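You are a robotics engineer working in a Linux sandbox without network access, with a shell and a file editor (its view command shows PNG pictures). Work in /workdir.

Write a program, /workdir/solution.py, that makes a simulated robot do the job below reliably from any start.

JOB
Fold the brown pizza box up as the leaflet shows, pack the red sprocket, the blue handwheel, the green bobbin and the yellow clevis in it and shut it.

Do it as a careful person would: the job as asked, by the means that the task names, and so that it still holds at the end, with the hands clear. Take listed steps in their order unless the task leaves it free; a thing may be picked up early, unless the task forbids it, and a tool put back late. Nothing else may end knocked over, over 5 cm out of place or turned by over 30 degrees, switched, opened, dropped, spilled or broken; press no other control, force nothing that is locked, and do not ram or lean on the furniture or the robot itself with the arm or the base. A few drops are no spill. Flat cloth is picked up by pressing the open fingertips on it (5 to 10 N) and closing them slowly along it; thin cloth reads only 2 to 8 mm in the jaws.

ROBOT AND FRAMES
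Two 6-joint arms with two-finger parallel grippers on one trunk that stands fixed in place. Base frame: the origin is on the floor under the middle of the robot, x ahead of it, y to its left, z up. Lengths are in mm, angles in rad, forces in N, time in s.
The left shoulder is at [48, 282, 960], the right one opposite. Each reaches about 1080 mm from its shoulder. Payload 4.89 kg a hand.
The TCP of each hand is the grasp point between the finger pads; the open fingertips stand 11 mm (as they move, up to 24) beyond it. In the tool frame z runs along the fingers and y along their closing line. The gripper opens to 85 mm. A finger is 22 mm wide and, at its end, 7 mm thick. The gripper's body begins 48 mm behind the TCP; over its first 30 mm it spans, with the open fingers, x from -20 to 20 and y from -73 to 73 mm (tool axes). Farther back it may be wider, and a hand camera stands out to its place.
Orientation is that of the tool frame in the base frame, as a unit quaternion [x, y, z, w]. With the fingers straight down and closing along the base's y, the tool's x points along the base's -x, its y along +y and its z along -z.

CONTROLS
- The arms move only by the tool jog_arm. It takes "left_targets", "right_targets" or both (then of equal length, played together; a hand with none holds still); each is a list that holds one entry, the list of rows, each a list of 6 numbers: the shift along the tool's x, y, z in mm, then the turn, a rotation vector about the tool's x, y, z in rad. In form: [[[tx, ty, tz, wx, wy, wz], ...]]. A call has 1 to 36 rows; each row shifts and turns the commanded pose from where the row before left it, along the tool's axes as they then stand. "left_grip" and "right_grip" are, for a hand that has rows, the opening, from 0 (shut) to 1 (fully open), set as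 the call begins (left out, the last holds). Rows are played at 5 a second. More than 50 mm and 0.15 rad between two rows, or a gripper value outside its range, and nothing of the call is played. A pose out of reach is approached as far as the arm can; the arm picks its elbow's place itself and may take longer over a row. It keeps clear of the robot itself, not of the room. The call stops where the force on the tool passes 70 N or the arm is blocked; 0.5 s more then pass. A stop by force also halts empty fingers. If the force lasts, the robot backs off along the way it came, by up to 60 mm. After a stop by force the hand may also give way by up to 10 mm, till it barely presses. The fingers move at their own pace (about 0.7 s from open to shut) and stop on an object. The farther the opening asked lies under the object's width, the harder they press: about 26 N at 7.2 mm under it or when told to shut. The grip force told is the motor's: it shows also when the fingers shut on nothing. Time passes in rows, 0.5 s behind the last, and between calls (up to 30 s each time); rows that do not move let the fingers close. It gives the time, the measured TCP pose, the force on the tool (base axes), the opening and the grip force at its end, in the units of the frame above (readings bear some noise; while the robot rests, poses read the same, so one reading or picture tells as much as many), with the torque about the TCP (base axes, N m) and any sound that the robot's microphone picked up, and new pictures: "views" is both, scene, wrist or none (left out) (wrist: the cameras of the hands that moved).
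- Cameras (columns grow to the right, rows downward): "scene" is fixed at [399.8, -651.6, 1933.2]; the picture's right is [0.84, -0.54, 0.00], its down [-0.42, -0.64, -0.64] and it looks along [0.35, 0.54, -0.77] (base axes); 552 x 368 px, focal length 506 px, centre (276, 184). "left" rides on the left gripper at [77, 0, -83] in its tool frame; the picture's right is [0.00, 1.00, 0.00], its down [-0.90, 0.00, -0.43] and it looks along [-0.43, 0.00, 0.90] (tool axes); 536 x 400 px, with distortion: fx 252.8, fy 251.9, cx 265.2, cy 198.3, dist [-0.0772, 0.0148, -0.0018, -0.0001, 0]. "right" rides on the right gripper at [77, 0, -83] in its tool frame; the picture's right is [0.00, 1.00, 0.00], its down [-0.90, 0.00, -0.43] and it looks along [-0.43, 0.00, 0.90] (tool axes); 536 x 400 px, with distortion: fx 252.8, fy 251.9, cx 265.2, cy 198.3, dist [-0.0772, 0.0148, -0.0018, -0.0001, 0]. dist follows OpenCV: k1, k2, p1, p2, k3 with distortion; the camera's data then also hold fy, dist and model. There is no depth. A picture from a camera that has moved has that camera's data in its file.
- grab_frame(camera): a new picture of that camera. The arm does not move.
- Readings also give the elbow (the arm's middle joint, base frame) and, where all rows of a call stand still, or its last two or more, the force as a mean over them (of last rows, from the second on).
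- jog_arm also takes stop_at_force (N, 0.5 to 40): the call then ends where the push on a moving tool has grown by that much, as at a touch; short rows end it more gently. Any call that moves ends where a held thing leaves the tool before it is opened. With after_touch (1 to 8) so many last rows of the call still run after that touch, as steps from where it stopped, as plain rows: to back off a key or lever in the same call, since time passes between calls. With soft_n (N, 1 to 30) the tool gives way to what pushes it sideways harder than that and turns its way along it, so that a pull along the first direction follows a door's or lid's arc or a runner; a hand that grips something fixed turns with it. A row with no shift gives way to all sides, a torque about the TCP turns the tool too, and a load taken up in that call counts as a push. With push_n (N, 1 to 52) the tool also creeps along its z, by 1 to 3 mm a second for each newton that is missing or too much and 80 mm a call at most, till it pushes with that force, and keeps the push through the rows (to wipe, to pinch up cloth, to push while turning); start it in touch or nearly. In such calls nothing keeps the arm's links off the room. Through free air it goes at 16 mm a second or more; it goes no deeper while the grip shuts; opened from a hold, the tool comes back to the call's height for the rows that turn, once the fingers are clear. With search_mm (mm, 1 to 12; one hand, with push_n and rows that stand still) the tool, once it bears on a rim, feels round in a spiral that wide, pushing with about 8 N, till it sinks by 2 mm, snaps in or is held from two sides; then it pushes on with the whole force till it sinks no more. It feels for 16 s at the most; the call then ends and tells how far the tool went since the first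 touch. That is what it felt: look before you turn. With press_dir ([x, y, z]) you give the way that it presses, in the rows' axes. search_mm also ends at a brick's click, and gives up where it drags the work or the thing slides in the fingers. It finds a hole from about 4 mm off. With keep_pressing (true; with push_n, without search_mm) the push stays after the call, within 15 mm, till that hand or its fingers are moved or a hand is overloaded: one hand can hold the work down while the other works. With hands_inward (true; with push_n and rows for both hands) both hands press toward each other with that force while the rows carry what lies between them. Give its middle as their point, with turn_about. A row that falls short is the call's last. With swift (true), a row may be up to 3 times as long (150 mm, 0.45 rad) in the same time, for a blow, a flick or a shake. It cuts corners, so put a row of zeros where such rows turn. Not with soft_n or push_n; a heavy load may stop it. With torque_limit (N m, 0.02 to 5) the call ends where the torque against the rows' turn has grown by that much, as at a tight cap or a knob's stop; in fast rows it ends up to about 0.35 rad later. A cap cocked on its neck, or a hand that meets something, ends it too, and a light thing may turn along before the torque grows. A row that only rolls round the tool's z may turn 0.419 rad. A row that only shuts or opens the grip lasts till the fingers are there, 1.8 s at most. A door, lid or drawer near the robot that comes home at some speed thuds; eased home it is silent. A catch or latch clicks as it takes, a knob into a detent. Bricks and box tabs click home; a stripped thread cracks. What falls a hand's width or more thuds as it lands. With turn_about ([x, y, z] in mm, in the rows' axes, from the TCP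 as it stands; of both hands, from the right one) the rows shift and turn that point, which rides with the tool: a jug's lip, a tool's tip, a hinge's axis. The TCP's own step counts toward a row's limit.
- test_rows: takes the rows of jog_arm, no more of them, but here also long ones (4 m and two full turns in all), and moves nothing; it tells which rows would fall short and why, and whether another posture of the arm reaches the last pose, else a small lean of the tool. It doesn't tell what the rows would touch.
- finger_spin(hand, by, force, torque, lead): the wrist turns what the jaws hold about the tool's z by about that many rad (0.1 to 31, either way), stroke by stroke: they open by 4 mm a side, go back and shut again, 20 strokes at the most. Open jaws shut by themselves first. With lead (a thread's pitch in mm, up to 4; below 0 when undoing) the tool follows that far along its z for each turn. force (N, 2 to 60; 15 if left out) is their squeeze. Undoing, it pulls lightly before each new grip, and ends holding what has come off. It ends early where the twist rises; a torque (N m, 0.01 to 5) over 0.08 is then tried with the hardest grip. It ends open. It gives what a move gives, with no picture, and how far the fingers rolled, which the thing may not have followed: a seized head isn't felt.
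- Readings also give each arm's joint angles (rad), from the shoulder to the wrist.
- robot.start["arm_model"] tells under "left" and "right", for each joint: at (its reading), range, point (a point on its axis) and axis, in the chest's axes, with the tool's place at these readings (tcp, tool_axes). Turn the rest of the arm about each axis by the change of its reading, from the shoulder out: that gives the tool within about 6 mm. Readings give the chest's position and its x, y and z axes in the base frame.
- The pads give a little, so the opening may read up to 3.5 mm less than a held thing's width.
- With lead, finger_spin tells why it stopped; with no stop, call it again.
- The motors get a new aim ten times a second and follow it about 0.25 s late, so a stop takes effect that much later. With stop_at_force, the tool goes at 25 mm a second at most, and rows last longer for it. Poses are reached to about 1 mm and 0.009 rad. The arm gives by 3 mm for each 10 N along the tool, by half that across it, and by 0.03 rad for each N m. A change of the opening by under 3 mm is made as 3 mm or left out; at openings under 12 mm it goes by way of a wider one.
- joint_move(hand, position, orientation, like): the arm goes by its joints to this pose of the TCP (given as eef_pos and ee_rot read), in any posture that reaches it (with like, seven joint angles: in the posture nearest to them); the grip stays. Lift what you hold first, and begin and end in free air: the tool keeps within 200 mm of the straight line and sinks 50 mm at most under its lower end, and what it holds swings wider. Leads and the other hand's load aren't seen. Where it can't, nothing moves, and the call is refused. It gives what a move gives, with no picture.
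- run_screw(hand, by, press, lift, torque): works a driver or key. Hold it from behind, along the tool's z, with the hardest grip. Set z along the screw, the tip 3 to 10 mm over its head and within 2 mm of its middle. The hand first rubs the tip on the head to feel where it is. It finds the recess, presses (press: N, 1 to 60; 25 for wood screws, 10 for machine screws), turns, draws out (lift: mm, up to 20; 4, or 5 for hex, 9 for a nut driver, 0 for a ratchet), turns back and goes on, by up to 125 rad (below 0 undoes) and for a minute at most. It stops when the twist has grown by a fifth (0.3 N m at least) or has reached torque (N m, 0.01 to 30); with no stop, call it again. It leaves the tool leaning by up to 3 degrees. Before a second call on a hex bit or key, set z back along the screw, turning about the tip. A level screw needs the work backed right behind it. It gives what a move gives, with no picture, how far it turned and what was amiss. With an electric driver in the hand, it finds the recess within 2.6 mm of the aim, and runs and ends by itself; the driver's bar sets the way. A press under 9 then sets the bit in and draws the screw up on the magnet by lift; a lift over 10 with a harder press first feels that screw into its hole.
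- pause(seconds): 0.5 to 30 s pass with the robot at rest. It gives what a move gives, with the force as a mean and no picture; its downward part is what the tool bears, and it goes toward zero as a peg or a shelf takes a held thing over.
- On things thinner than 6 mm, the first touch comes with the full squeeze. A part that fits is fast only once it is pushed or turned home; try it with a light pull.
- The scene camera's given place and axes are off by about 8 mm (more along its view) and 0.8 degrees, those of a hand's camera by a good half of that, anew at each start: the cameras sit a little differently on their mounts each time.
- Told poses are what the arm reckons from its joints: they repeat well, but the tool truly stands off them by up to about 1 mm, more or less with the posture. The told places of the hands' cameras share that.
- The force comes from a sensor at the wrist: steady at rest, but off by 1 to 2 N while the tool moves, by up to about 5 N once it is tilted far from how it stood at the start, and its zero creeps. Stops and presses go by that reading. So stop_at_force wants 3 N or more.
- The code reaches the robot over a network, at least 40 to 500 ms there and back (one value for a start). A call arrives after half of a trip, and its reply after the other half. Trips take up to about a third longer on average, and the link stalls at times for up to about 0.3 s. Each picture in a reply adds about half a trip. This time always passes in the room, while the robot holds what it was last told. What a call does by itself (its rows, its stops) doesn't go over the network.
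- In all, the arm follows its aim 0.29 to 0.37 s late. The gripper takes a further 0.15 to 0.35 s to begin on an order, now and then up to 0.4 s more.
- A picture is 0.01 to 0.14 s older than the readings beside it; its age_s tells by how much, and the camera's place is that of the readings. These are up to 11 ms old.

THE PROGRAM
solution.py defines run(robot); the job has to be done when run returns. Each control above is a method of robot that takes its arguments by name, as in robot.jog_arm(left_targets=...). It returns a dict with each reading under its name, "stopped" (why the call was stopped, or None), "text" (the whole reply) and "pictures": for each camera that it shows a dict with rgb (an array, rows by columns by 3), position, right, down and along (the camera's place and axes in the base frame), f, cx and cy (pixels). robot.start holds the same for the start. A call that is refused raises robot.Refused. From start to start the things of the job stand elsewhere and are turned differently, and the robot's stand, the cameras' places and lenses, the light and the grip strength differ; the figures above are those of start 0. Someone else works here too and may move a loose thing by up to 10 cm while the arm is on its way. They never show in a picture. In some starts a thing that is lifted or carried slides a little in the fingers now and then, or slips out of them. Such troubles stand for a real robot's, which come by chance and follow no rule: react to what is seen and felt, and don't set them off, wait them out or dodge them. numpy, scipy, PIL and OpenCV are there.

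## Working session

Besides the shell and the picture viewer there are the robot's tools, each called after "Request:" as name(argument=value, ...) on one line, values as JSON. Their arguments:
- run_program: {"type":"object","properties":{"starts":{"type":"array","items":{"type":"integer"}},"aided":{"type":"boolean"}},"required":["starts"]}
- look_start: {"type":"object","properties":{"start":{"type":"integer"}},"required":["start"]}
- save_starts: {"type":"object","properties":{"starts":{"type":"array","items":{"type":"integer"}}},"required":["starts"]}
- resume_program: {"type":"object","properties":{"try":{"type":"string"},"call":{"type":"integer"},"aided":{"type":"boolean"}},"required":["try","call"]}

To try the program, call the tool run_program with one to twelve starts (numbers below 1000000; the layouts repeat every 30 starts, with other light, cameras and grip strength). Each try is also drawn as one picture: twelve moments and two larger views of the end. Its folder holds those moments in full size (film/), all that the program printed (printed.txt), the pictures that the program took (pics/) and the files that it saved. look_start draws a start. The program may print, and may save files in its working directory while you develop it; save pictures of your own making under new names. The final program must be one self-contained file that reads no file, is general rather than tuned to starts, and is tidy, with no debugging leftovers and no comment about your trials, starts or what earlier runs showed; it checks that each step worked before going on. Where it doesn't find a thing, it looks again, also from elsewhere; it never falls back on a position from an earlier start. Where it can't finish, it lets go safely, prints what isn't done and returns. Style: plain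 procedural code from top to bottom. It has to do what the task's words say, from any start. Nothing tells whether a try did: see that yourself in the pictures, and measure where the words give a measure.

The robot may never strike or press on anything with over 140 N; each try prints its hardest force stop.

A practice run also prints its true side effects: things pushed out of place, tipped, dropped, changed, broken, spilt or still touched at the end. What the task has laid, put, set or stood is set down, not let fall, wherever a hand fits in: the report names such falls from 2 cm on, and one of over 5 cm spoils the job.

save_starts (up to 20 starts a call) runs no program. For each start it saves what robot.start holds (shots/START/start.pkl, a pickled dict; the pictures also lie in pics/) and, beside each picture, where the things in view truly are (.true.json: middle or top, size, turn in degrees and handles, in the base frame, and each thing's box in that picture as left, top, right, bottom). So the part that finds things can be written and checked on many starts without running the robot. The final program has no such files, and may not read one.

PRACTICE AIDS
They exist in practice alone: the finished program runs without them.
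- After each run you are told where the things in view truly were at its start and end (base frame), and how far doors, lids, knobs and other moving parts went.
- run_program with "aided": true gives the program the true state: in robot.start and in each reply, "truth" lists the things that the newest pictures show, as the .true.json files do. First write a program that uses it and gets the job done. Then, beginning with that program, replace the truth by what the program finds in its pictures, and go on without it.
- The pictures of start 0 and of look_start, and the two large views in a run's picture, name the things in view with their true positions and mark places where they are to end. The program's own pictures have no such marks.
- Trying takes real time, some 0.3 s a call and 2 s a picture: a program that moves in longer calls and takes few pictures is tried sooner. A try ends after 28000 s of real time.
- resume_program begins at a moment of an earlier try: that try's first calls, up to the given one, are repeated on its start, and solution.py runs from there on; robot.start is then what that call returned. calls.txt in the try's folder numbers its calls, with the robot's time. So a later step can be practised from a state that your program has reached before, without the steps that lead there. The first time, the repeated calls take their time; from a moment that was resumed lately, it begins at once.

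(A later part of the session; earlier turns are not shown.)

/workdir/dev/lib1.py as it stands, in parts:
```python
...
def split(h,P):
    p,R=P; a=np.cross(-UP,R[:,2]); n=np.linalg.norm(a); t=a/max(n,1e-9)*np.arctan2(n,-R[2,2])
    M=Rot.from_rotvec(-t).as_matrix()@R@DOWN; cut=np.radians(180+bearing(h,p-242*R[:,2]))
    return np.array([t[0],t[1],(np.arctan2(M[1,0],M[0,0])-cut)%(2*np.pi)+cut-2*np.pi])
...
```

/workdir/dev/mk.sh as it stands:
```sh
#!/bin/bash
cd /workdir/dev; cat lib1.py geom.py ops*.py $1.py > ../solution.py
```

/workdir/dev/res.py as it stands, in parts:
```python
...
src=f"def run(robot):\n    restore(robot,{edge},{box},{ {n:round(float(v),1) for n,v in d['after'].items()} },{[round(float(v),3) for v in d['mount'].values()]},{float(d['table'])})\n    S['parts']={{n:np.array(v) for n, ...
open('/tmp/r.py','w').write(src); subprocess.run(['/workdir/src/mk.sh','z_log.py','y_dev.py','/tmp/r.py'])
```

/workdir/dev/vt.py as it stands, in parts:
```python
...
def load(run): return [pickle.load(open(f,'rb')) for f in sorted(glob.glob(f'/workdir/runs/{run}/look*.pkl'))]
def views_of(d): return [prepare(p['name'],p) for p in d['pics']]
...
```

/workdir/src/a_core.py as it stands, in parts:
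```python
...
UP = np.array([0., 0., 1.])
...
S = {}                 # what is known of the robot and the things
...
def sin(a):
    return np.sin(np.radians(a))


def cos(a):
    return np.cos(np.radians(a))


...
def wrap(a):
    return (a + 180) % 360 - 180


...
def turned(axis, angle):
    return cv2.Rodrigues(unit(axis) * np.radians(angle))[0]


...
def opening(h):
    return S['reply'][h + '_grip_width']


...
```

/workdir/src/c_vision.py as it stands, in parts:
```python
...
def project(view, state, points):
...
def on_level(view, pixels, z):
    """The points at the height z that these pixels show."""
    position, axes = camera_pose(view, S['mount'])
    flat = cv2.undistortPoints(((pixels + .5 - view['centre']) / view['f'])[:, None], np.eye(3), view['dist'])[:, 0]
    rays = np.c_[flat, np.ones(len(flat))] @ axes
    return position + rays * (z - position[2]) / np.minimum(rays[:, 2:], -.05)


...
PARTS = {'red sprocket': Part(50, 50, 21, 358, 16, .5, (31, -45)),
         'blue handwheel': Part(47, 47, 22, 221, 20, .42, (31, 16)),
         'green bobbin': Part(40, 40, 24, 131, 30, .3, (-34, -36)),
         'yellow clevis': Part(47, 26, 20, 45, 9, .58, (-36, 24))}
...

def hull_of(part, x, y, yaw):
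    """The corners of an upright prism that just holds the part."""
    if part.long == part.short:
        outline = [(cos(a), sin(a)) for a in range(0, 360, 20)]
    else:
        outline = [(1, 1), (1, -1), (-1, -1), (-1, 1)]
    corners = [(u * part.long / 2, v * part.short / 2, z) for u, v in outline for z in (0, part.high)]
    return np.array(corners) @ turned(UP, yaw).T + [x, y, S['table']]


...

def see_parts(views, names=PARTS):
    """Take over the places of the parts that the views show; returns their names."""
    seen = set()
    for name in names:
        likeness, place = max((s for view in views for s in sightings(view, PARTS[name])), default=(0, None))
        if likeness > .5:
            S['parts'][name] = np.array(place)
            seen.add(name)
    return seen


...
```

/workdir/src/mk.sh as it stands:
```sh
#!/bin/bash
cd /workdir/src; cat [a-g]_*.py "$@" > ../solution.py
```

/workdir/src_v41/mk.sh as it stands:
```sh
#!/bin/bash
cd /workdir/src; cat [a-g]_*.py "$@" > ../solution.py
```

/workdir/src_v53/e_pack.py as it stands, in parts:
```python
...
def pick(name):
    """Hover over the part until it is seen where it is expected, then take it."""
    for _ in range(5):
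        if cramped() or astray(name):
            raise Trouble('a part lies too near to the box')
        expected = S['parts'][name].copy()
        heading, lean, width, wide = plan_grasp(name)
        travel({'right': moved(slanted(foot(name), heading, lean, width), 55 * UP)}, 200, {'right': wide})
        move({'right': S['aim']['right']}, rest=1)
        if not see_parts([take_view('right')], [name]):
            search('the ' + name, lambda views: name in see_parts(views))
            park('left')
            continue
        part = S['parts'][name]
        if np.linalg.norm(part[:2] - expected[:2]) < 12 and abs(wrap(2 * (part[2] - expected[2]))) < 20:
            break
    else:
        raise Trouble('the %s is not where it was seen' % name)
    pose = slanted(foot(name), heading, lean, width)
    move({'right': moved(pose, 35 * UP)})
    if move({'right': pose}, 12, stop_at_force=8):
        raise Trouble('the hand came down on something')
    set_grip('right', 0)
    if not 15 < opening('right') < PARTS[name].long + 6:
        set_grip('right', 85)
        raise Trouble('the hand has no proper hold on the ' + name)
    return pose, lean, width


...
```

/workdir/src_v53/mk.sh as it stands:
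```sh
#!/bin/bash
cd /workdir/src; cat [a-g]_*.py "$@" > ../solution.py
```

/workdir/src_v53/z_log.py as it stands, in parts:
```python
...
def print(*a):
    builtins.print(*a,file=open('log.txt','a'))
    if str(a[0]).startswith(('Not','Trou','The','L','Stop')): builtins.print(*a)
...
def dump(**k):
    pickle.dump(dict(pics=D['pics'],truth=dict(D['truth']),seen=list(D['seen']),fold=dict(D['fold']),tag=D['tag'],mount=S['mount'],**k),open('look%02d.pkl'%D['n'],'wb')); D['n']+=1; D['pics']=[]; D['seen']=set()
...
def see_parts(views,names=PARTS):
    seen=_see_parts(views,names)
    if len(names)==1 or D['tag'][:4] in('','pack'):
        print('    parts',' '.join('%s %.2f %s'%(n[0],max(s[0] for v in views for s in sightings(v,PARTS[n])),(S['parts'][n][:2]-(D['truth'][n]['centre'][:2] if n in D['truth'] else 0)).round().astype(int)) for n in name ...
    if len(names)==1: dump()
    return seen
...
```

```bash
cd /workdir; cat runs/054_start462/log.txt | tail -4; python3 dev/res.py 051_start334 3 "trace('swing',cams=('scene',),hands=('right',)); swing()"
```

```text
L779 l [-297   10  -20] F[ 0 -1  0] w0  {'lw': 1, 'rs': 1, 'back': -2, 'box': [-9, -16, 1, 89]} 
 1  192s turning the blank q0.96 [732.8 161.6  89.1] e[1 1 0] lid -9/-0
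 2  198s turning the blank q0.98 [732.5 161.5  89.1] e[0 0 0] lid -9/-0
 3  219s sliding the box q0.97 [744.5 168.9  90.1] e[0 0 0]
3   91s sliding the box q0.98 [803.7 304.9 172.6]
call ['40', '41']
```

Request:
resume_program(try="051_start334", call=41, aided=true)

```text
start 334: the program ran to its end; ended at 126 s after 19 calls; force stops 0; side effects: order box is still touched; picture: runs/055_start334/film.png
truly, at the start (base frame, mm): brown pizza box middle [815.0, 321.0, 741.0], turned 172.0 degrees; red sprocket middle [768.0, -124.0, 750.0], turned 124.0 degrees; brown pizza box inside top [815.0, 320.0, 743.0], turned 172.0 degrees; blue handwheel middle [879.0, -164.0, 751.0], turned -131.0 degrees; green bobbin middle [979.0, -115.0, 752.0], turned 154.0 degrees; yellow clevis middle [827.0, -283.0, 750.0], turned -98.0 degrees; brown pizza box right side middle [700.0, 338.0, 741.0], turned to 0.0 degrees (shut 90.0, open 0.0); brown pizza box right back ear middle [684.0, 218.0, 741.0], turned to 0.0 degrees (shut 90.0, open 0.0); brown pizza box right front ear middle [718.0, 459.0, 741.0], turned to -0.0 degrees (shut 90.0, open 0.0); brown pizza box back wall middle [798.0, 201.0, 741.0], turned to -0.0 degrees (shut 90.0, open 0.0); brown pizza box front wall middle [832.0, 441.0, 741.0], turned to -0.0 degrees (shut 90.0, open 0.0); brown pizza box wall top middle [836.0, 469.0, 741.0], turned to -0.0 degrees (shut 90.0, open 0.0); brown pizza box right lid wing middle [677.0, 98.0, 741.0], turned to 0.0 degrees (shut 90.0, open 0.0); brown pizza box inner wall middle [840.0, 496.0, 741.0], turned to 0.0 degrees (shut 90.0, open 0.0); brown pizza box lid flap middle [767.0, -24.0, 741.0], turned to 0.0 degrees (shut 90.0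, open 0.0); brown pizza box left side middle [930.0, 305.0, 741.0], turned to 0.0 degrees (shut 90.0, open 0.0)
truly, at the end (base frame, mm): brown pizza box middle [802.0, 305.0, 741.0], turned 90.0 degrees; red sprocket middle [768.0, -124.0, 750.0], turned 124.0 degrees; brown pizza box inside top [801.0, 305.0, 743.0], turned 90.0 degrees; blue handwheel middle [879.0, -164.0, 751.0], turned -131.0 degrees; green bobbin middle [979.0, -115.0, 752.0], turned 154.0 degrees; yellow clevis middle [827.0, -283.0, 750.0], turned -98.0 degrees; brown pizza box left lid wing middle [563.0, 198.0, 728.0], turned to 1.0 degrees (shut 90.0, open 0.0); brown pizza box right side middle [802.0, 421.0, 742.0], turned to 1.3 degrees (shut 90.0, open 0.0); brown pizza box back wall middle [681.0, 304.0, 741.0], turned to -0.0 degrees (shut 90.0, open 0.0); brown pizza box left side middle [803.0, 188.0, 742.0], turned to 0.0 degrees (shut 90.0, open 0.0); brown pizza box front wall middle [924.0, 305.0, 742.0], turned to 0.3 degrees (shut 90.0, open 0.0); brown pizza box wall top middle [952.0, 305.0, 742.0], turned to -0.0 degrees (shut 90.0, open 0.0); brown pizza box lid middle [566.0, 304.0, 728.0], turned to -8.6 degrees (shut 90.0, open 0.0); brown pizza box lid flap middle [456.0, 304.0, 711.0], turned to 0.0 degrees (shut 90.0, open 0.0); brown pizza box right back ear middle [681.0, 420.0, 742.0], turned to 0.0 degrees (shut 90.0, open 0.0); brown pizza box left back ear middle [682.0, 188.0, 742.0], turned to 0.0 degrees (shut 90.0, open 0.0)
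truly, parts that move: brown pizza box right side turns from 90 (shut) to 0 (open) degrees: 0 at the start, 0 to 1.3 on the way, 1.3 at the end; brown pizza box right back ear turns from 90 (shut) to 0 (open) degrees: 0 at the start, 0 to 0 on the way, 0 at the end; brown pizza box right front ear turns from 90 (shut) to 0 (open) degrees: -0 at the start, -0 to -0 on the way, 0 at the end; brown pizza box back wall turns from 90 (shut) to 0 (open) degrees: -0 at the start, -0 to 2.5 on the way, -0 at the end; brown pizza box front wall turns from 90 (shut) to 0 (open) degrees: -0 at the start, -0 to 0.3 on the way, 0.3 at the end; brown pizza box wall top turns from 90 (shut) to 0 (open) degrees: -0 at the start, -0 to -0 on the way, -0 at the end; brown pizza box right lid wing turns from 90 (shut) to 0 (open) degrees: 0 at the start, 0 to 0 on the way, 0 at the end; brown pizza box inner wall turns from 90 (shut) to 0 (open) degrees: 0 at the start, 0 to 0 on the way, -0 at the end
L765 r [-152  284   29] F[-1  0  1] w0  {'rw': 0, 'ls': 0, 'rs': 0, 'front': 0, 'back': 0, 'top': 0, 'lid': 0, 'flap': 0, 'lbe': 0, 'lfe': 0, 'box': [1, 0, 0, 173]} 
L765 r [-152  284   29] F[0 0 1] w0  {} 
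L768 r [-151  285    1] F[0 0 2] w0  {'rbe': 0} 
L770 r [-153  284    1] F[ 2  1 10] w0  {} 
L774 r [-74 307   0] F[-4  0  5] w0  {'box': [2, 0, 0, 161]} 
L774 r [-10 314   0] F[-7  0 10] w0  {'box': [3, 0, 0, 149]} 
L774 r [ 55 309   0] F[-7  2 12] w0  {'box': [4, 0, 0, 138]} 
L774 r [109 296  -4] F[-4  2  6] w0  {'rw': 1, 'back': 2, 'lid': -4, 'box': [4, 0, 0, 128]} 
L779 r [266 188 -21] F[0 1 0] w0  {'ls': 1, 'back': 0, 'lid': -9, 'box': [2, 0, 0, 90]}
```

```bash
cd /workdir; grep -n "parts" runs/051_start650/log.txt | cut -c1-150; sed -n '/packing the yellow/,$p' runs/051_start650/log.txt | cut -c1-150 | head -40
```

```text
1:    parts r 0.72 [ 686 -217] b 0.74 [ 845 -274] g 0.85 [ 789 -373]
2:    parts r 0.76 [ 687 -217] b 0.77 [ 845 -273] g 0.89 [ 789 -373] y 0.67 [ 929 -267]
4:    parts r 0.76 [ 687 -217] b 0.77 [ 845 -273] g 0.89 [ 789 -374] y 0.67 [ 929 -267]
6:    parts 
8:    parts 
28:    parts r 0.87 [ 693 -219]
30:    parts r 0.83 [796 207]
31:    parts b 0.85 [ 848 -276]
33:    parts r 0.84 [796 207] b 0.79 [739 209]
34:    parts g 0.93 [ 791 -374]
36:    parts r 0.84 [796 207] b 0.77 [739 208] g 0.92 [793 143]
37:    parts y 0.82 [ 940 -279]
38:    parts 
39:    parts r 0.83 [795 206] b 0.78 [738 210] g 0.89 [793 139] y 0.54 [ 933 -276]
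40:    parts y 0.60 [ 944 -282]
41:    parts y 0.50 [ 945 -283]
44:    parts r 0.85 [795 207] b 0.78 [739 208] g 0.93 [793 143]
45:    parts 
46:    parts r 0.83 [795 206] b 0.78 [739 205] g 0.90 [793 146] y 0.74 [ 942 -212]
47:    parts y 0.74 [ 939 -205]
48:    parts y 0.55 [ 943 -207]
49:    parts y 0.56 [ 942 -207]
50:    parts y 0.63 [ 941 -206]
53:    parts r 0.84 [796 207] b 0.79 [739 208] g 0.92 [792 138]
54:    parts 
55:    parts r 0.84 [795 207] b 0.77 [740 204] g 0.89 [793 138] y 0.75 [ 941 -212]
56:    parts y 0.74 [ 939 -205]
57:    parts y 0.58 [ 942 -207]
58:    parts 
59:    parts r 0.83 [795 207] b 0.78 [738 210] g 0.90 [793 139] y 0.75 [ 942 -212]
60:    parts y 0.73 [ 939 -205]
63:    parts r 0.83 [796 207] b 0.77 [739 204] g 0.92 [793 143]
64:    parts y 0.56 [ 943 -207]
65:    parts y 0.52 [ 943 -208]
66:    parts y 0.64 [ 940 -206]
67:    parts 
68:    parts r 0.83 [795 206] b 0.78 [738 210] g 0.90 [793 139] y 0.75 [ 942 -212]
69:    parts y 0.74 [ 939 -205]
72:    parts r 0.84 [795 207] b 0.78 [739 208] g 0.92 [793 143]
73:    parts y 0.56 [ 943 -207]
75:    parts r 0.83 [796 207] b 0.78 [739 209] g 0.93 [793 143] y 0.91 [728 133]
Trouble while packing the yellow clevis: stopped in row 9 (right hand): the held thing left the tool; the commanded pose is now the measured one
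32  921s packing the yellow clevis q0.98 [753.8 173.9  89.9]
    parts r 0.85 [795 207] b 0.78 [739 208] g 0.93 [793 143]
    parts 
    parts r 0.83 [795 206] b 0.78 [739 205] g 0.90 [793 146] y 0.74 [ 942 -212]
    parts y 0.74 [ 939 -205]
    parts y 0.55 [ 943 -207]
    parts y 0.56 [ 942 -207]
    parts y 0.63 [ 941 -206]
Trouble while packing the yellow clevis: the yellow clevis is not where it was seen
38  970s packing the yellow clevis q0.98 [753.9 173.9  89.9]
    parts r 0.84 [796 207] b 0.79 [739 208] g 0.92 [792 138]
    parts 
    parts r 0.84 [795 207] b 0.77 [740 204] g 0.89 [793 138] y 0.75 [ 941 -212]
    parts y 0.74 [ 939 -205]
    parts y 0.58 [ 942 -207]
    parts 
    parts r 0.83 [795 207] b 0.78 [738 210] g 0.90 [793 139] y 0.75 [ 942 -212]
    parts y 0.73 [ 939 -205]
Trouble while packing the yellow clevis: the yellow clevis is not where it was seen
44 1038s packing the yellow clevis q0.98 [754.  173.9  89.9]
    parts r 0.83 [796 207] b 0.77 [739 204] g 0.92 [793 143]
    parts y 0.56 [ 943 -207]
    parts y 0.52 [ 943 -208]
    parts y 0.64 [ 940 -206]
    parts 
    parts r 0.83 [795 206] b 0.78 [738 210] g 0.90 [793 139] y 0.75 [ 942 -212]
    parts y 0.74 [ 939 -205]
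Trouble while packing the yellow clevis: the yellow clevis is not where it was seen
50 1088s packing the yellow clevis q0.97 [753.8 173.8  89.9]
    parts r 0.84 [795 207] b 0.78 [739 208] g 0.92 [793 143]
    parts y 0.56 [ 943 -207]
52 1122s packing the yellow clevis q0.98 [753.8 173.9  89.9]
    parts r 0.83 [796 207] b 0.78 [739 209] g 0.93 [793 143] y 0.91 [728 133]
53 1167s lowering the lid q0.97 [759.6 176.4  89.4] back 90 lid 64 lw 87 rbe 90 rw 85
54 1195s tucking the flap in q0.97 [765.9 175.8  89.8] lid 82 flap 97
55 1219s pressing the lid home q0.98 [764.9 175.6  89.8] lid 90 flap 92
The box is folded, packed and shut.
```

```bash
cd /workdir; ls dev/*.py | tr '\n' ' '; ls runs/*/look*.pkl | wc -l; ls shots | tr '\n' ' '
```

```text
dev/e1.py dev/e10.py dev/e11.py dev/e12.py dev/e13.py dev/e14.py dev/e15.py dev/e16.py dev/e17.py dev/e18.py dev/e19.py dev/e2.py dev/e20.py dev/e21.py dev/e3.py dev/e4.py dev/e5.py dev/e6.py dev/e7.py dev/e8.py dev/e9.py dev/fake.py dev/geom.py dev/lib0.py dev/lib1.py dev/mont.py dev/old_solution_037.py dev/ops1.py dev/ops2.py dev/ops3.py dev/ops4.py dev/ops5.py dev/rect.py dev/res.py dev/s.py dev/scan.py dev/sub.py dev/survey.py dev/vt.py 1141
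0 1 10 11 12 13 14 15 16 17 18 19 2 20 21 22 23 24 25 26 27 28 29 3 4 5 6 7 8 9 
```

```bash
cd /workdir; cat > /tmp/y1.py <<'EOF'
import sys; sys.path.insert(0,'/workdir/dev')
from vt import *
import pickle
S['span']=(574,1084)
tiles=[]
for k in (29,30,31,35,36,37,40,41,45,46):
    d=pickle.load(open(f'/workdir/runs/051_start650/look{k:02d}.pkl','rb')); S['mount']=d['mount']
    v=views_of(d)[-1]
    px=project(v,S['mount'],np.array([[941,-207 if k>32 else -279,750.]]))[0]
    x,y=np.clip(px,[60,60],[476,340]).astype(int)
    im=np.uint8(np.clip(v['rgb'],0,255))[y-60:y+60,x-60:x+60]
    h,s,val=cv2.split(cv2.cvtColor(v['rgb'],cv2.COLOR_RGB2HSV))
    ms=[((np.abs(wrap(h-45))<9)&(s>t)&(val>25))[y-60:y+60,x-60:x+60] for t in (.58,.4)]
    tiles.append(np.vstack([im[:,:,::-1]]+[np.dstack([np.uint8(m)*255]*3) for m in ms]))
cv2.imwrite('/tmp/y1.png',cv2.resize(np.hstack(tiles),None,fx=1.4,fy=1.4))
EOF
python3 /tmp/y1.py
```

```text
(no output)
```

View /tmp/y1.png

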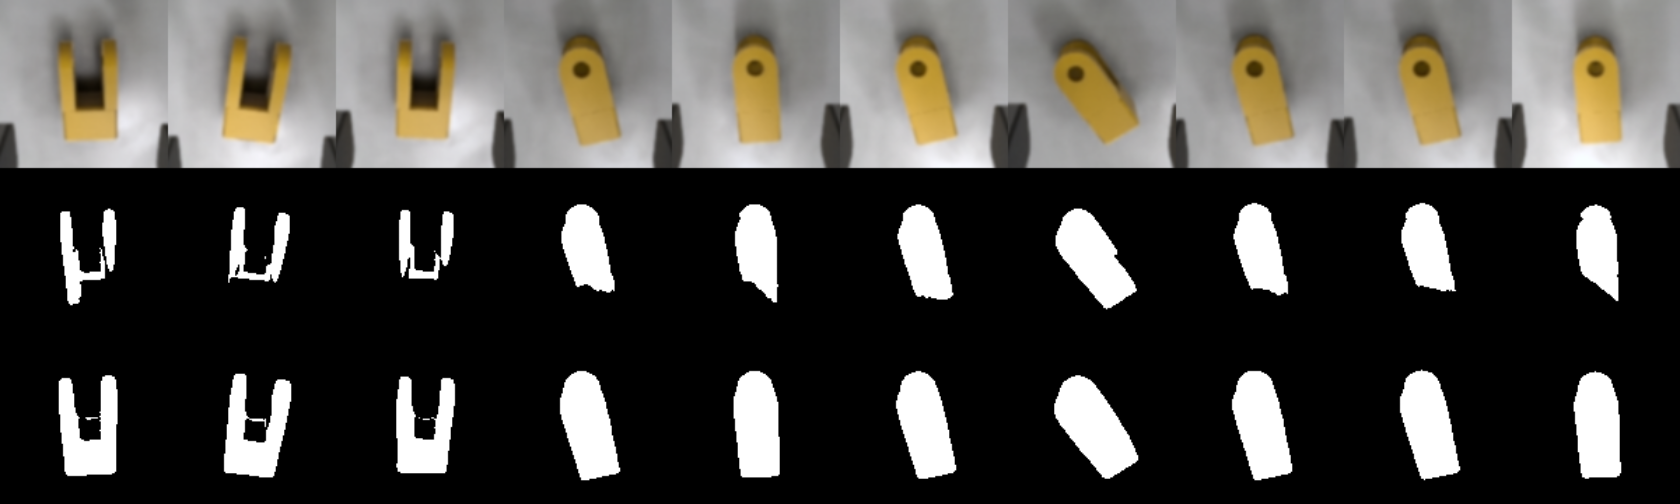

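```bash
cd /workdir; python3 - <<'EOF'
import sys; sys.path.insert(0,'/workdir/dev'); from sub import sub
s=open('src/c_vision.py').read()
a=s.index('def hull_of('); b=s.index('def see_parts(')
s=s[:a]+'''def hulls(part):
    """The ways in which the part may lie: its turn and the corners of an upright prism that just holds it."""
    if part.long == part.short:
        return [(0, [(cos(a) * part.long / 2, sin(a) * part.long / 2, z) for a in range(0, 360, 20) for z in (0, part.high)])]
    return [(yaw, [(u * part.long / 2, v * wide / 2, z) for u in (1, -1) for v in (1, -1) for z in (0, high)] @ turned(UP, yaw).T)
            for wide, high in ((part.short, part.high), (part.high, part.short)) for yaw in range(0, 180, 3)]


def sightings(view, part, paler):
    """For each blob of the part's colour over the table: how like the part it is, and its place (x, y, yaw)."""
    hue, saturation, value = cv2.split(cv2.cvtColor(view['rgb'], cv2.COLOR_RGB2HSV))
    off = wrap(hue - part.hue) / part.tolerance
    mask = np.uint8((np.abs(off) < 1) & (saturation > part.saturation * paler) & (value > 25))
    for blob in cv2.findContours(mask, cv2.RETR_EXTERNAL, cv2.CHAIN_APPROX_SIMPLE)[0]:
        if cv2.contourArea(blob) < 40:
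            continue
        hull = cv2.convexHull(blob)
        moments = cv2.moments(hull)
        x, y, _ = on_level(view, np.array([[moments['m10'], moments['m01']]]) / moments['m00'], S['table'] + part.high / 2)[0]
        if not (S['span'][0] < x < S['span'][1] and abs(y) < 700):
            continue
        inside = cv2.fillConvexPoly(np.zeros_like(mask), hull, 1)
        ring = cv2.dilate(inside, np.ones((17, 17))) > cv2.dilate(inside, np.ones((7, 7)))
        on_light_ground = np.mean(value[ring] > .3 * np.median(value[saturation < .5]))
        trust = on_light_ground * min(1, 1.6 - 2 * abs(np.median(off[inside * mask > 0])))
        for yaw, corners in hulls(part):
            model = cv2.convexHull(np.float32(project(view, S['mount'], np.add(corners, [x, y, S['table']]))))
            common = cv2.intersectConvexConvex(np.float32(hull), model)[0]
            yield trust * common / (moments['m00'] + cv2.contourArea(model) - common), (x, y, yaw)


'''+s[b:]
open('src/c_vision.py','w').write(s)
EOF
cat > /tmp/y2.py <<'EOF'
import sys; sys.path.insert(0,'/workdir/dev')
from vt import *
import pickle,json,os
E=json.load(open('/workdir/src/edges.json'))
out=[]
runs=sorted(glob.glob('/workdir/runs/041_*')+glob.glob('/workdir/runs/051_*')+glob.glob('/workdir/runs/038_*'))[int(sys.argv[1])::2]
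for r in runs:
    n=int(r.split('start')[1]); e=E[str(n%30)]+5
    fs=sorted(glob.glob(r+'/look*.pkl'))
    for i,f in enumerate(fs):
        d=pickle.load(open(f,'rb'))
        if not (i<2 or i%4==0 or d['tag'][:4] in('pack','sett')): continue
        S['mount']=d.get('mount',{}); S['span']=(e-60,e+450) if i else (500,1150)
        for j,v in enumerate(views_of(d)):
            for name,part in PARTS.items():
                for paler in (1,.7):
                    best={}
                    for l,(x,y,yaw) in sightings(v,part,paler):
                        if l>best.get((x,y),(0.3,))[0]: best[x,y]=(l,yaw)
                    t=d['truth'].get(name)
                    for (x,y),(l,yaw) in best.items(): out.append((os.path.basename(r),i,j,d['tag'],len(d['pics']),name,paler,l,x,y,yaw,t and (*t['centre'][:2],t['yaw'])))
pickle.dump(out,open('/tmp/y2_%s.pkl'%sys.argv[1],'wb'))
EOF
time (python3 /tmp/y2.py 0 & python3 /tmp/y2.py 1; wait)
```

```text
real	1m15.204s
user	2m7.797s
sys	0m1.843s
```

```bash
cd /workdir; cat > /tmp/y3.py <<'EOF'
import pickle,numpy as np,collections
O=sum([pickle.load(open('/tmp/y2_%d.pkl'%k,'rb')) for k in (0,1)],[])
# reference places per run and part: all strong sightings with the old threshold
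ref=collections.defaultdict(list)
for o in O:
    if o[6]==1 and o[7]>.7: ref[o[0],o[5]].append(o[8:10])
for name in ('red sprocket','blue handwheel','green bobbin','yellow clevis'):
    for paler in (1,.7):
        T=[];F=[]
        for o in O:
            if o[5]==name and o[6]==paler:
                r=np.array(ref[o[0],name]); (T if len(r) and np.linalg.norm(r-o[8:10],axis=1).min()<25 else F).append(o)
        l=np.array([o[7] for o in T]); hov=np.array([o[7] for o in T if o[4]==1])
        print(name,paler,'true n',len(T),'pct',np.percentile(l,[5,25,50]).round(2),'hover min',np.sort(hov)[:4].round(2),'| false >.45:',[(o[0][:3]+o[0][9:],o[1],round(o[7],2),round(o[8]),round(o[9])) for o in sorted(F,key=lambda o:-o[7]) if o[7]>.45][:6])
# accuracy at hover in aided runs, taking the better of both thresholds
B={}
for o in O:
    if o[4]==1 and o[11] and o[7]>.5:
        k=(o[0],o[1],o[5]); B.setdefault(k,{})[o[6]]=o
for name in ('red sprocket','blue handwheel','green bobbin','yellow clevis'):
    for mode in ('old','best'):
        e=[]
        for k,v in B.items():
            if k[2]==name and 1 in v:
                o=v[1] if mode=='old' else max(v.values(),key=lambda o:o[7])
                d=np.subtract(o[8:10],o[11][:2])
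                if np.linalg.norm(d)<30: e.append((np.linalg.norm(d),abs((o[10]-o[11][2]+90)%180-90)))
        e=np.array(e); print(name,mode,len(e),'pos',np.percentile(e[:,0],[50,90,100]).round(1),'yaw',np.percentile(e[:,1],[50,90,100]).round() if name[0]=='y' else '')
for o in O:
    if o[0]=='051_start650' and o[4]==1 and o[5][0]=='y' and o[6]==.7: print(o[1],round(o[7],2),round(o[8]),round(o[9]),o[10],end=' | ')
EOF
python3 /tmp/y3.py
```

```text
red sprocket 1 true n 304 pct [0.49 0.78 0.81] hover min [0.54 0.69 0.69 0.78] | false >.45: [('051462', 0, np.float64(0.64), 943, -322)]
red sprocket 0.7 true n 306 pct [0.58 0.79 0.82] hover min [0.55 0.69 0.69 0.79] | false >.45: [('051462', 0, np.float64(0.71), 943, -322)]
blue handwheel 1 true n 302 pct [0.44 0.7  0.77] hover min [0.31 0.32 0.34 0.37] | false >.45: [('051524', 29, np.float64(0.69), 795, -105), ('051524', 28, np.float64(0.66), 791, -102), ('041229', 0, np.float64(0.58), 1093, -24), ('051681', 0, np.float64(0.57), 1105, -24), ('04193', 0, np.float64(0.56), 1104, 31), ('051366', 0, np.float64(0.55), 1105, -23)]
blue handwheel 0.7 true n 312 pct [0.45 0.79 0.84] hover min [0.32 0.34 0.65 0.71] | false >.45: [('051524', 29, np.float64(0.89), 792, -104), ('051524', 28, np.float64(0.77), 791, -103), ('051397', 0, np.float64(0.65), 1095, -117), ('051493', 0, np.float64(0.65), 1148, -18), ('051366', 0, np.float64(0.63), 1109, -83), ('051618', 0, np.float64(0.63), 1112, -77)]
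green bobbin 1 true n 293 pct [0.51 0.81 0.89] hover min [0.34 0.38 0.39 0.4 ] | false >.45: []
green bobbin 0.7 true n 297 pct [0.51 0.89 0.92] hover min [0.4  0.41 0.41 0.54] | false >.45: []
yellow clevis 1 true n 320 pct [0.47 0.63 0.71] hover min [0.38 0.41 0.42 0.43] | false >.45: [('051555', 31, np.float64(0.67), 805, -43), ('051555', 32, np.float64(0.6), 808, -44)]
yellow clevis 0.7 true n 328 pct [0.45 0.74 0.81] hover min [0.3  0.34 0.42 0.44] | false >.45: [('051555', 32, np.float64(0.72), 805, -43), ('051555', 31, np.float64(0.72), 804, -43)]
red sprocket old 20 pos [1.2 2.2 2.7] yaw 
red sprocket best 20 pos [1.2 2.4 2.7] yaw 
blue handwheel old 18 pos [1.5 3.1 4.8] yaw 
blue handwheel best 18 pos [1.3 2.7 3.9] yaw 
green bobbin old 31 pos [2.3 4.6 4.7] yaw 
green bobbin best 31 pos [2.3 4.6 4.7] yaw 
yellow clevis old 37 pos [1.6 3.3 7. ] yaw [1. 3. 9.]
yellow clevis best 37 pos [1.7 3.5 6.6] yaw [1. 2. 9.]
24 0.82 941 -279 153 | 26 0.8 937 -281 147 | 28 0.84 940 -279 153 | 29 0.69 939 -279 153 | 31 0.63 939 -280 153 | 33 0.42 952 -204 117 | 35 0.76 938 -206 174 | 36 0.78 938 -206 174 | 37 0.83 938 -206 174 | 39 0.7 938 -206 174 | 41 0.78 939 -206 174 | 42 0.68 938 -206 174 | 45 0.78 938 -206 174 | 46 0.79 938 -206 174 | 47 0.83 938 -206 174 | 48 0.71 938 -206 174 | 51 0.79 938 -206 174 | 
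```

```bash
cd /workdir; python3 - <<'EOF'
import sys; sys.path.insert(0,'/workdir/dev'); from sub import sub
sub('c_vision.py','''    """Take over the places of the parts that the views show; returns their names."""
    seen = set()
    for name in names:
        likeness, place = max((s for view in views for s in sightings(view, PARTS[name])), default=(0, None))
''','''    """Take over the places of the parts that the views show, also paled by glare; returns their names."""
    seen = set()
    for name in names:
        found = [sighting for view in views for paler in (1, .7) for sighting in sightings(view, PARTS[name], paler)]
        likeness, place = max(found, default=(0, None))
''')
sub('e_pack.py',"if not 15 < opening('right')","if not 13 < opening('right')")
sub('z_log.py',"for v in views for s in sightings(v,PARTS[n]))","for v in views for q in (1,.7) for s in sightings(v,PARTS[n],q))")
import pickle,numpy as np,collections
O=sum([pickle.load(open('/tmp/y2_%d.pkl'%k,'rb')) for k in (0,1)],[])
ref=collections.defaultdict(list)
for o in O:
    if o[7]>.7: ref[o[0],o[5]].append(o[8:10])
for o in O:
    r=np.array(ref[o[0],o[5]])
    if o[1]>0 and o[7]>.36 and not (len(r) and np.linalg.norm(r-o[8:10],axis=1).min()<25): print(o[0],o[1],o[5],o[6],round(o[7],2),round(o[8]),round(o[9]))
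print('far first-look',sorted({(o[0][9:],round(o[8]/10)*10) for o in O if o[8]>1060 and o[7]>.45}))
EOF
grep -n hull_of src/*.py dev/vt.py; cd src; ./mk.sh z_log.py; awk 'length>130' [a-g]_*.py
```

```text
041_start197 28 yellow clevis 1 0.39 849 -565
041_start197 28 yellow clevis 0.7 0.39 849 -564
far first-look [('0', 1140), ('0', 1150), ('11', 1090), ('11', 1100), ('125', 1100), ('125', 1110), ('229', 1090), ('229', 1100), ('23', 1060), ('31', 1140), ('366', 1110), ('397', 1090), ('428', 1090), ('428', 1100), ('462', 1140), ('493', 1150), ('524', 1100), ('524', 1110), ('555', 1090), ('555', 1100), ('586', 1090), ('586', 1100), ('618', 1110), ('62', 1100), ('62', 1110), ('650', 1130), ('650', 1140), ('650', 1150), ('681', 1090), ('681', 1100), ('681', 1110), ('9', 1090), ('9', 1100), ('93', 1100), ('93', 1110)]
```

Request:
run_program(starts=[702,738,771,804,835,866,897,928,959,964,1013,1039])

```text
start 702: the program ran to its end; ended at 1251 s after 506 calls; force stops 0; side effects: none; picture: runs/056_start702/film.png
truly, at the start (base frame, mm): brown pizza box middle [796.0, 249.0, 741.0], turned -28.0 degrees; red sprocket middle [941.0, -323.0, 750.0], turned -3.0 degrees; brown pizza box inside top [797.0, 251.0, 743.0], turned -28.0 degrees; blue handwheel middle [822.0, -314.0, 751.0], turned 138.0 degrees; green bobbin middle [753.0, -211.0, 752.0], turned 141.0 degrees; yellow clevis middle [957.0, -217.0, 750.0], turned 93.0 degrees; brown pizza box left front ear middle [636.0, 196.0, 741.0], turned to -0.0 degrees (shut 90.0, open 0.0); brown pizza box left side middle [694.0, 304.0, 741.0], turned to 0.0 degrees (shut 90.0, open 0.0); brown pizza box front wall middle [739.0, 142.0, 741.0], turned to -0.0 degrees (shut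 90.0, open 0.0); brown pizza box wall top middle [726.0, 118.0, 741.0], turned to -0.0 degrees (shut 90.0, open 0.0); brown pizza box inner wall middle [713.0, 94.0, 741.0], turned to 0.0 degrees (shut 90.0, open 0.0); brown pizza box left back ear middle [751.0, 411.0, 741.0], turned to 0.0 degrees (shut 90.0, open 0.0); brown pizza box back wall middle [853.0, 356.0, 741.0], turned to -0.0 degrees (shut 90.0, open 0.0); brown pizza box right front ear middle [841.0, 87.0, 741.0], turned to -0.0 degrees (shut 90.0, open 0.0); brown pizza box right side middle [899.0, 195.0, 741.0], turned to 0.0 degrees (shut 90.0, open 0.0); brown pizza box right back ear middle [955.0, 301.0, 741.0], turned to 0.0 degrees (shut 90.0, open 0.0)
truly, at the end (base frame, mm): brown pizza box middle [757.0, 168.0, 741.0], turned 89.0 degrees; red sprocket middle [801.0, 197.0, 753.0], turned 40.0 degrees; brown pizza box inside top [755.0, 168.0, 743.0], turned 89.0 degrees; blue handwheel middle [744.0, 200.0, 754.0], turned -178.0 degrees; green bobbin middle [790.0, 132.0, 755.0], turned 172.0 degrees; yellow clevis middle [733.0, 132.0, 753.0], turned -171.0 degrees; brown pizza box right lid wing middle [549.0, 266.0, 832.0], turned to 68.5 degrees (shut 90.0, open 0.0); brown pizza box left lid wing middle [545.0, 78.0, 832.0], turned to 68.2 degrees (shut 90.0, open 0.0); brown pizza box lid flap middle [466.0, 174.0, 882.0], turned to 68.4 degrees (shut 90.0, open 0.0); brown pizza box left back ear middle [660.0, 105.0, 766.0], turned to 84.0 degrees (shut 90.0, open 0.0); brown pizza box right back ear middle [663.0, 234.0, 766.0], turned to 84.0 degrees (shut 90.0, open 0.0); brown pizza box lid middle [541.0, 172.0, 815.0], turned to -0.9 degrees (shut 90.0, open 0.0);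 brown pizza box left side middle [755.0, 76.0, 766.0], turned to 89.3 degrees (shut 90.0, open 0.0); brown pizza box right side middle [759.0, 259.0, 766.0], turned to 89.3 degrees (shut 90.0, open 0.0); brown pizza box wall top middle [851.0, 165.0, 790.0], turned to 91.3 degrees (shut 90.0, open 0.0); brown pizza box back wall middle [640.0, 170.0, 755.0], turned to 31.9 degrees (shut 90.0, open 0.0)
truly, parts that move: brown pizza box left front ear turns from 90 (shut) to 0 (open) degrees: -0 at the start, -7.2 to 147.7 on the way, 89.6 at the end; brown pizza box left side turns from 90 (shut) to 0 (open) degrees: 0 at the start, 0 to 138 on the way, 89.3 at the end; brown pizza box front wall turns from 90 (shut) to 0 (open) degrees: -0 at the start, -0 to 91.3 on the way, 89.4 at the end; brown pizza box wall top turns from 90 (shut) to 0 (open) degrees: -0 at the start, -0 to 93.2 on the way, 91.3 at the end; brown pizza box inner wall turns from 90 (shut) to 0 (open) degrees: 0 at the start, -0.8 to 123.1 on the way, 87.8 at the end; brown pizza box left back ear turns from 90 (shut) to 0 (open) degrees: 0 at the start, -7.2 to 141.2 on the way, 84 at the end; brown pizza box back wall turns from 90 (shut) to 0 (open) degrees: -0 at the start, -3.4 to 87.4 on the way, 31.9 at the end; brown pizza box right front ear turns from 90 (shut) to 0 (open) degrees: -0 at the start, -11.9 to 141.1 on the way, 89.6 at the end
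Trouble while packing the yellow clevis: the yellow clevis is not where it was seen
Trouble while packing the yellow clevis: the hand has no proper hold on the yellow clevis
Stopped: packing the yellow clevis did not work.  Not done: packing the parts, shutting the box.

start 738: the program ran to its end; ended at 1182 s after 493 calls; force stops 0; side effects: none; picture: runs/056_start738/film.png
truly, at the start (base frame, mm): brown pizza box middle [827.0, 311.0, 741.0], turned -9.0 degrees; red sprocket middle [687.0, -186.0, 750.0], turned 139.0 degrees; brown pizza box inside top [828.0, 312.0, 743.0], turned -9.0 degrees; blue handwheel middle [776.0, -342.0, 751.0], turned 175.0 degrees; green bobbin middle [825.0, -182.0, 752.0], turned -148.0 degrees; yellow clevis middle [794.0, -252.0, 750.0], turned 53.0 degrees; brown pizza box left front ear middle [693.0, 209.0, 741.0], turned to -0.0 degrees (shut 90.0, open 0.0); brown pizza box left side middle [713.0, 330.0, 741.0], turned to 0.0 degrees (shut 90.0, open 0.0); brown pizza box wall top middle [803.0, 164.0, 741.0], turned to -0.0 degrees (shut 90.0, open 0.0); brown pizza box inner wall middle [798.0, 137.0, 741.0], turned to 0.0 degrees (shut 90.0, open 0.0); brown pizza box front wall middle [807.0, 191.0, 741.0], turned to -0.0 degrees (shut 90.0, open 0.0); brown pizza box left back ear middle [733.0, 449.0, 741.0], turned to 0.0 degrees (shut 90.0, open 0.0)
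truly, at the end (base frame, mm): brown pizza box middle [743.0, 172.0, 741.0], turned 89.0 degrees; red sprocket middle [787.0, 203.0, 753.0], turned 170.0 degrees; brown pizza box inside top [742.0, 172.0, 743.0], turned 89.0 degrees; blue handwheel middle [729.0, 203.0, 754.0], turned -140.0 degrees; green bobbin middle [693.0, 159.0, 755.0], turned -101.0 degrees; yellow clevis middle [794.0, -252.0, 750.0], turned 53.0 degrees; brown pizza box right lid wing middle [534.0, 268.0, 831.0], turned to 68.6 degrees (shut 90.0, open 0.0); brown pizza box left lid wing middle [532.0, 80.0, 831.0], turned to 68.3 degrees (shut 90.0, open 0.0); brown pizza box lid flap middle [451.0, 175.0, 881.0], turned to 68.4 degrees (shut 90.0, open 0.0); brown pizza box right back ear middle [648.0, 238.0, 766.0], turned to 84.0 degrees (shut 90.0, open 0.0); brown pizza box left back ear middle [647.0, 109.0, 766.0], turned to 84.0 degrees (shut 90.0, open 0.0); brown pizza box lid middle [526.0, 174.0, 814.0], turned to -1.1 degrees (shut 90.0, open 0.0); brown pizza box right side middle [744.0, 264.0, 766.0], turned to 89.3 degrees (shut 90.0, open 0.0); brown pizza box left side middle [743.0, 81.0, 766.0], turned to 89.3 degrees (shut 90.0, open 0.0); brown pizza box wall top middle [837.0, 172.0, 790.0], turned to 91.1 degrees (shut 90.0, open 0.0); brown pizza box back wall middle [626.0, 173.0, 755.0], turned to 31.9 degrees (shut 90.0, open 0.0)
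truly, parts that move: brown pizza box left front ear turns from 90 (shut) to 0 (open) degrees: -0 at the start, -7.5 to 141.9 on the way, 89.6 at the end; brown pizza box left side turns from 90 (shut) to 0 (open) degrees: 0 at the start, 0 to 138.2 on the way, 89.3 at the end; brown pizza box wall top turns from 90 (shut) to 0 (open) degrees: -0 at the start, -0 to 92.5 on the way, 91.1 at the end; brown pizza box inner wall turns from 90 (shut) to 0 (open) degrees: 0 at the start, -0.9 to 123.6 on the way, 88.1 at the end; brown pizza box front wall turns from 90 (shut) to 0 (open) degrees: -0 at the start, -0 to 90.7 on the way, 89.4 at the end; brown pizza box left back ear turns from 90 (shut) to 0 (open) degrees: 0 at the start, -7.5 to 143.4 on the way, 84 at the end; brown pizza box back wall turns from 90 (shut) to 0 (open) degrees: -0 at the start, -3.5 to 85.6 on the way, 31.9 at the end; brown pizza box left lid wing turns from 90 (shut) to 0 (open) degrees: 0 at the start, -1.1 to 117.5 on the way, 68.3 at the end
Trouble while packing the yellow clevis: the right hand found nothing to touch
Trouble while packing the yellow clevis: the right hand found nothing to touch
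Trouble while packing the yellow clevis: the right hand found nothing to touch
Stopped: packing the yellow clevis did not work.  Not done: packing the parts, shutting the box.

start 771: the program ran to its end; ended at 1028 s after 394 calls; force stops 0; side effects: none; picture: runs/056_start771/film.png
truly, at the start (base frame, mm): brown pizza box middle [813.0, 338.0, 741.0], turned 9.0 degrees; red sprocket middle [657.0, -185.0, 750.0], turned 133.0 degrees; brown pizza box inside top [813.0, 339.0, 743.0], turned 9.0 degrees; blue handwheel middle [714.0, -281.0, 751.0], turned 108.0 degrees; green bobbin middle [760.0, -174.0, 752.0], turned -89.0 degrees; yellow clevis middle [805.0, -251.0, 750.0], turned -95.0 degrees; brown pizza box left front ear middle [718.0, 198.0, 741.0], turned to -0.0 degrees (shut 90.0, open 0.0); brown pizza box left side middle [698.0, 319.0, 741.0], turned to 0.0 degrees (shut 90.0, open 0.0); brown pizza box front wall middle [832.0, 218.0, 741.0], turned to -0.0 degrees (shut 90.0, open 0.0); brown pizza box wall top middle [837.0, 190.0, 741.0], turned to -0.0 degrees (shut 90.0, open 0.0); brown pizza box left back ear middle [679.0, 438.0, 741.0], turned to 0.0 degrees (shut 90.0, open 0.0); brown pizza box inner wall middle [841.0, 163.0, 741.0], turned to 0.0 degrees (shut 90.0, open 0.0); brown pizza box back wall middle [794.0, 457.0, 741.0], turned to -0.0 degrees (shut 90.0, open 0.0)
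truly, at the end (base frame, mm): brown pizza box lid middle [743.0, 173.0, 790.0], turned to 90.7 degrees (shut 90.0, open 0.0); brown pizza box right lid wing middle [746.0, 261.0, 771.0], turned to 87.7 degrees (shut 90.0, open 0.0); brown pizza box left lid wing middle [747.0, 85.0, 771.0], turned to 87.7 degrees (shut 90.0, open 0.0); brown pizza box right side middle [749.0, 265.0, 766.0], turned to 89.3 degrees (shut 90.0, open 0.0); brown pizza box left side middle [749.0, 81.0, 766.0], turned to 89.3 degrees (shut 90.0, open 0.0); brown pizza box back wall middle [652.0, 173.0, 766.0], turned to 89.3 degrees (shut 90.0, open 0.0); brown pizza box wall top middle [842.0, 173.0, 790.0], turned to 91.4 degrees (shut 90.0, open 0.0); brown pizza box lid flap middle [835.0, 173.0, 770.0], turned to 89.3 degrees (shut 90.0, open 0.0); brown pizza box inner wall middle [839.0, 173.0, 766.0], turned to 87.8 degrees (shut 90.0, open 0.0); brown pizza box front wall middle [846.0, 173.0, 766.0], turned to 89.4 degrees (shut 90.0, open 0.0)
truly, parts that move: brown pizza box left front ear turns from 90 (shut) to 0 (open) degrees: -0 at the start, -8.8 to 143.9 on the way, 89.6 at the end; brown pizza box left side turns from 90 (shut) to 0 (open) degrees: 0 at the start, 0 to 138.8 on the way, 89.3 at the end; brown pizza box front wall turns from 90 (shut) to 0 (open) degrees: -0 at the start, -0 to 90.9 on the way, 89.4 at the end; brown pizza box wall top turns from 90 (shut) to 0 (open) degrees: -0 at the start, -0 to 93.7 on the way, 91.4 at the end; brown pizza box left back ear turns from 90 (shut) to 0 (open) degrees: 0 at the start, -8.8 to 142 on the way, 89.5 at the end; brown pizza box inner wall turns from 90 (shut) to 0 (open) degrees: 0 at the start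, -1.1 to 124 on the way, 87.8 at the end; brown pizza box back wall turns from 90 (shut) to 0 (open) degrees: -0 at the start, -3.5 to 90.5 on the way, 89.3 at the end; brown pizza box left lid wing turns from 90 (shut) to 0 (open) degrees: 0 at the start, 0 to 117.4 on the way, 87.7 at the end
The box is folded, packed and shut.

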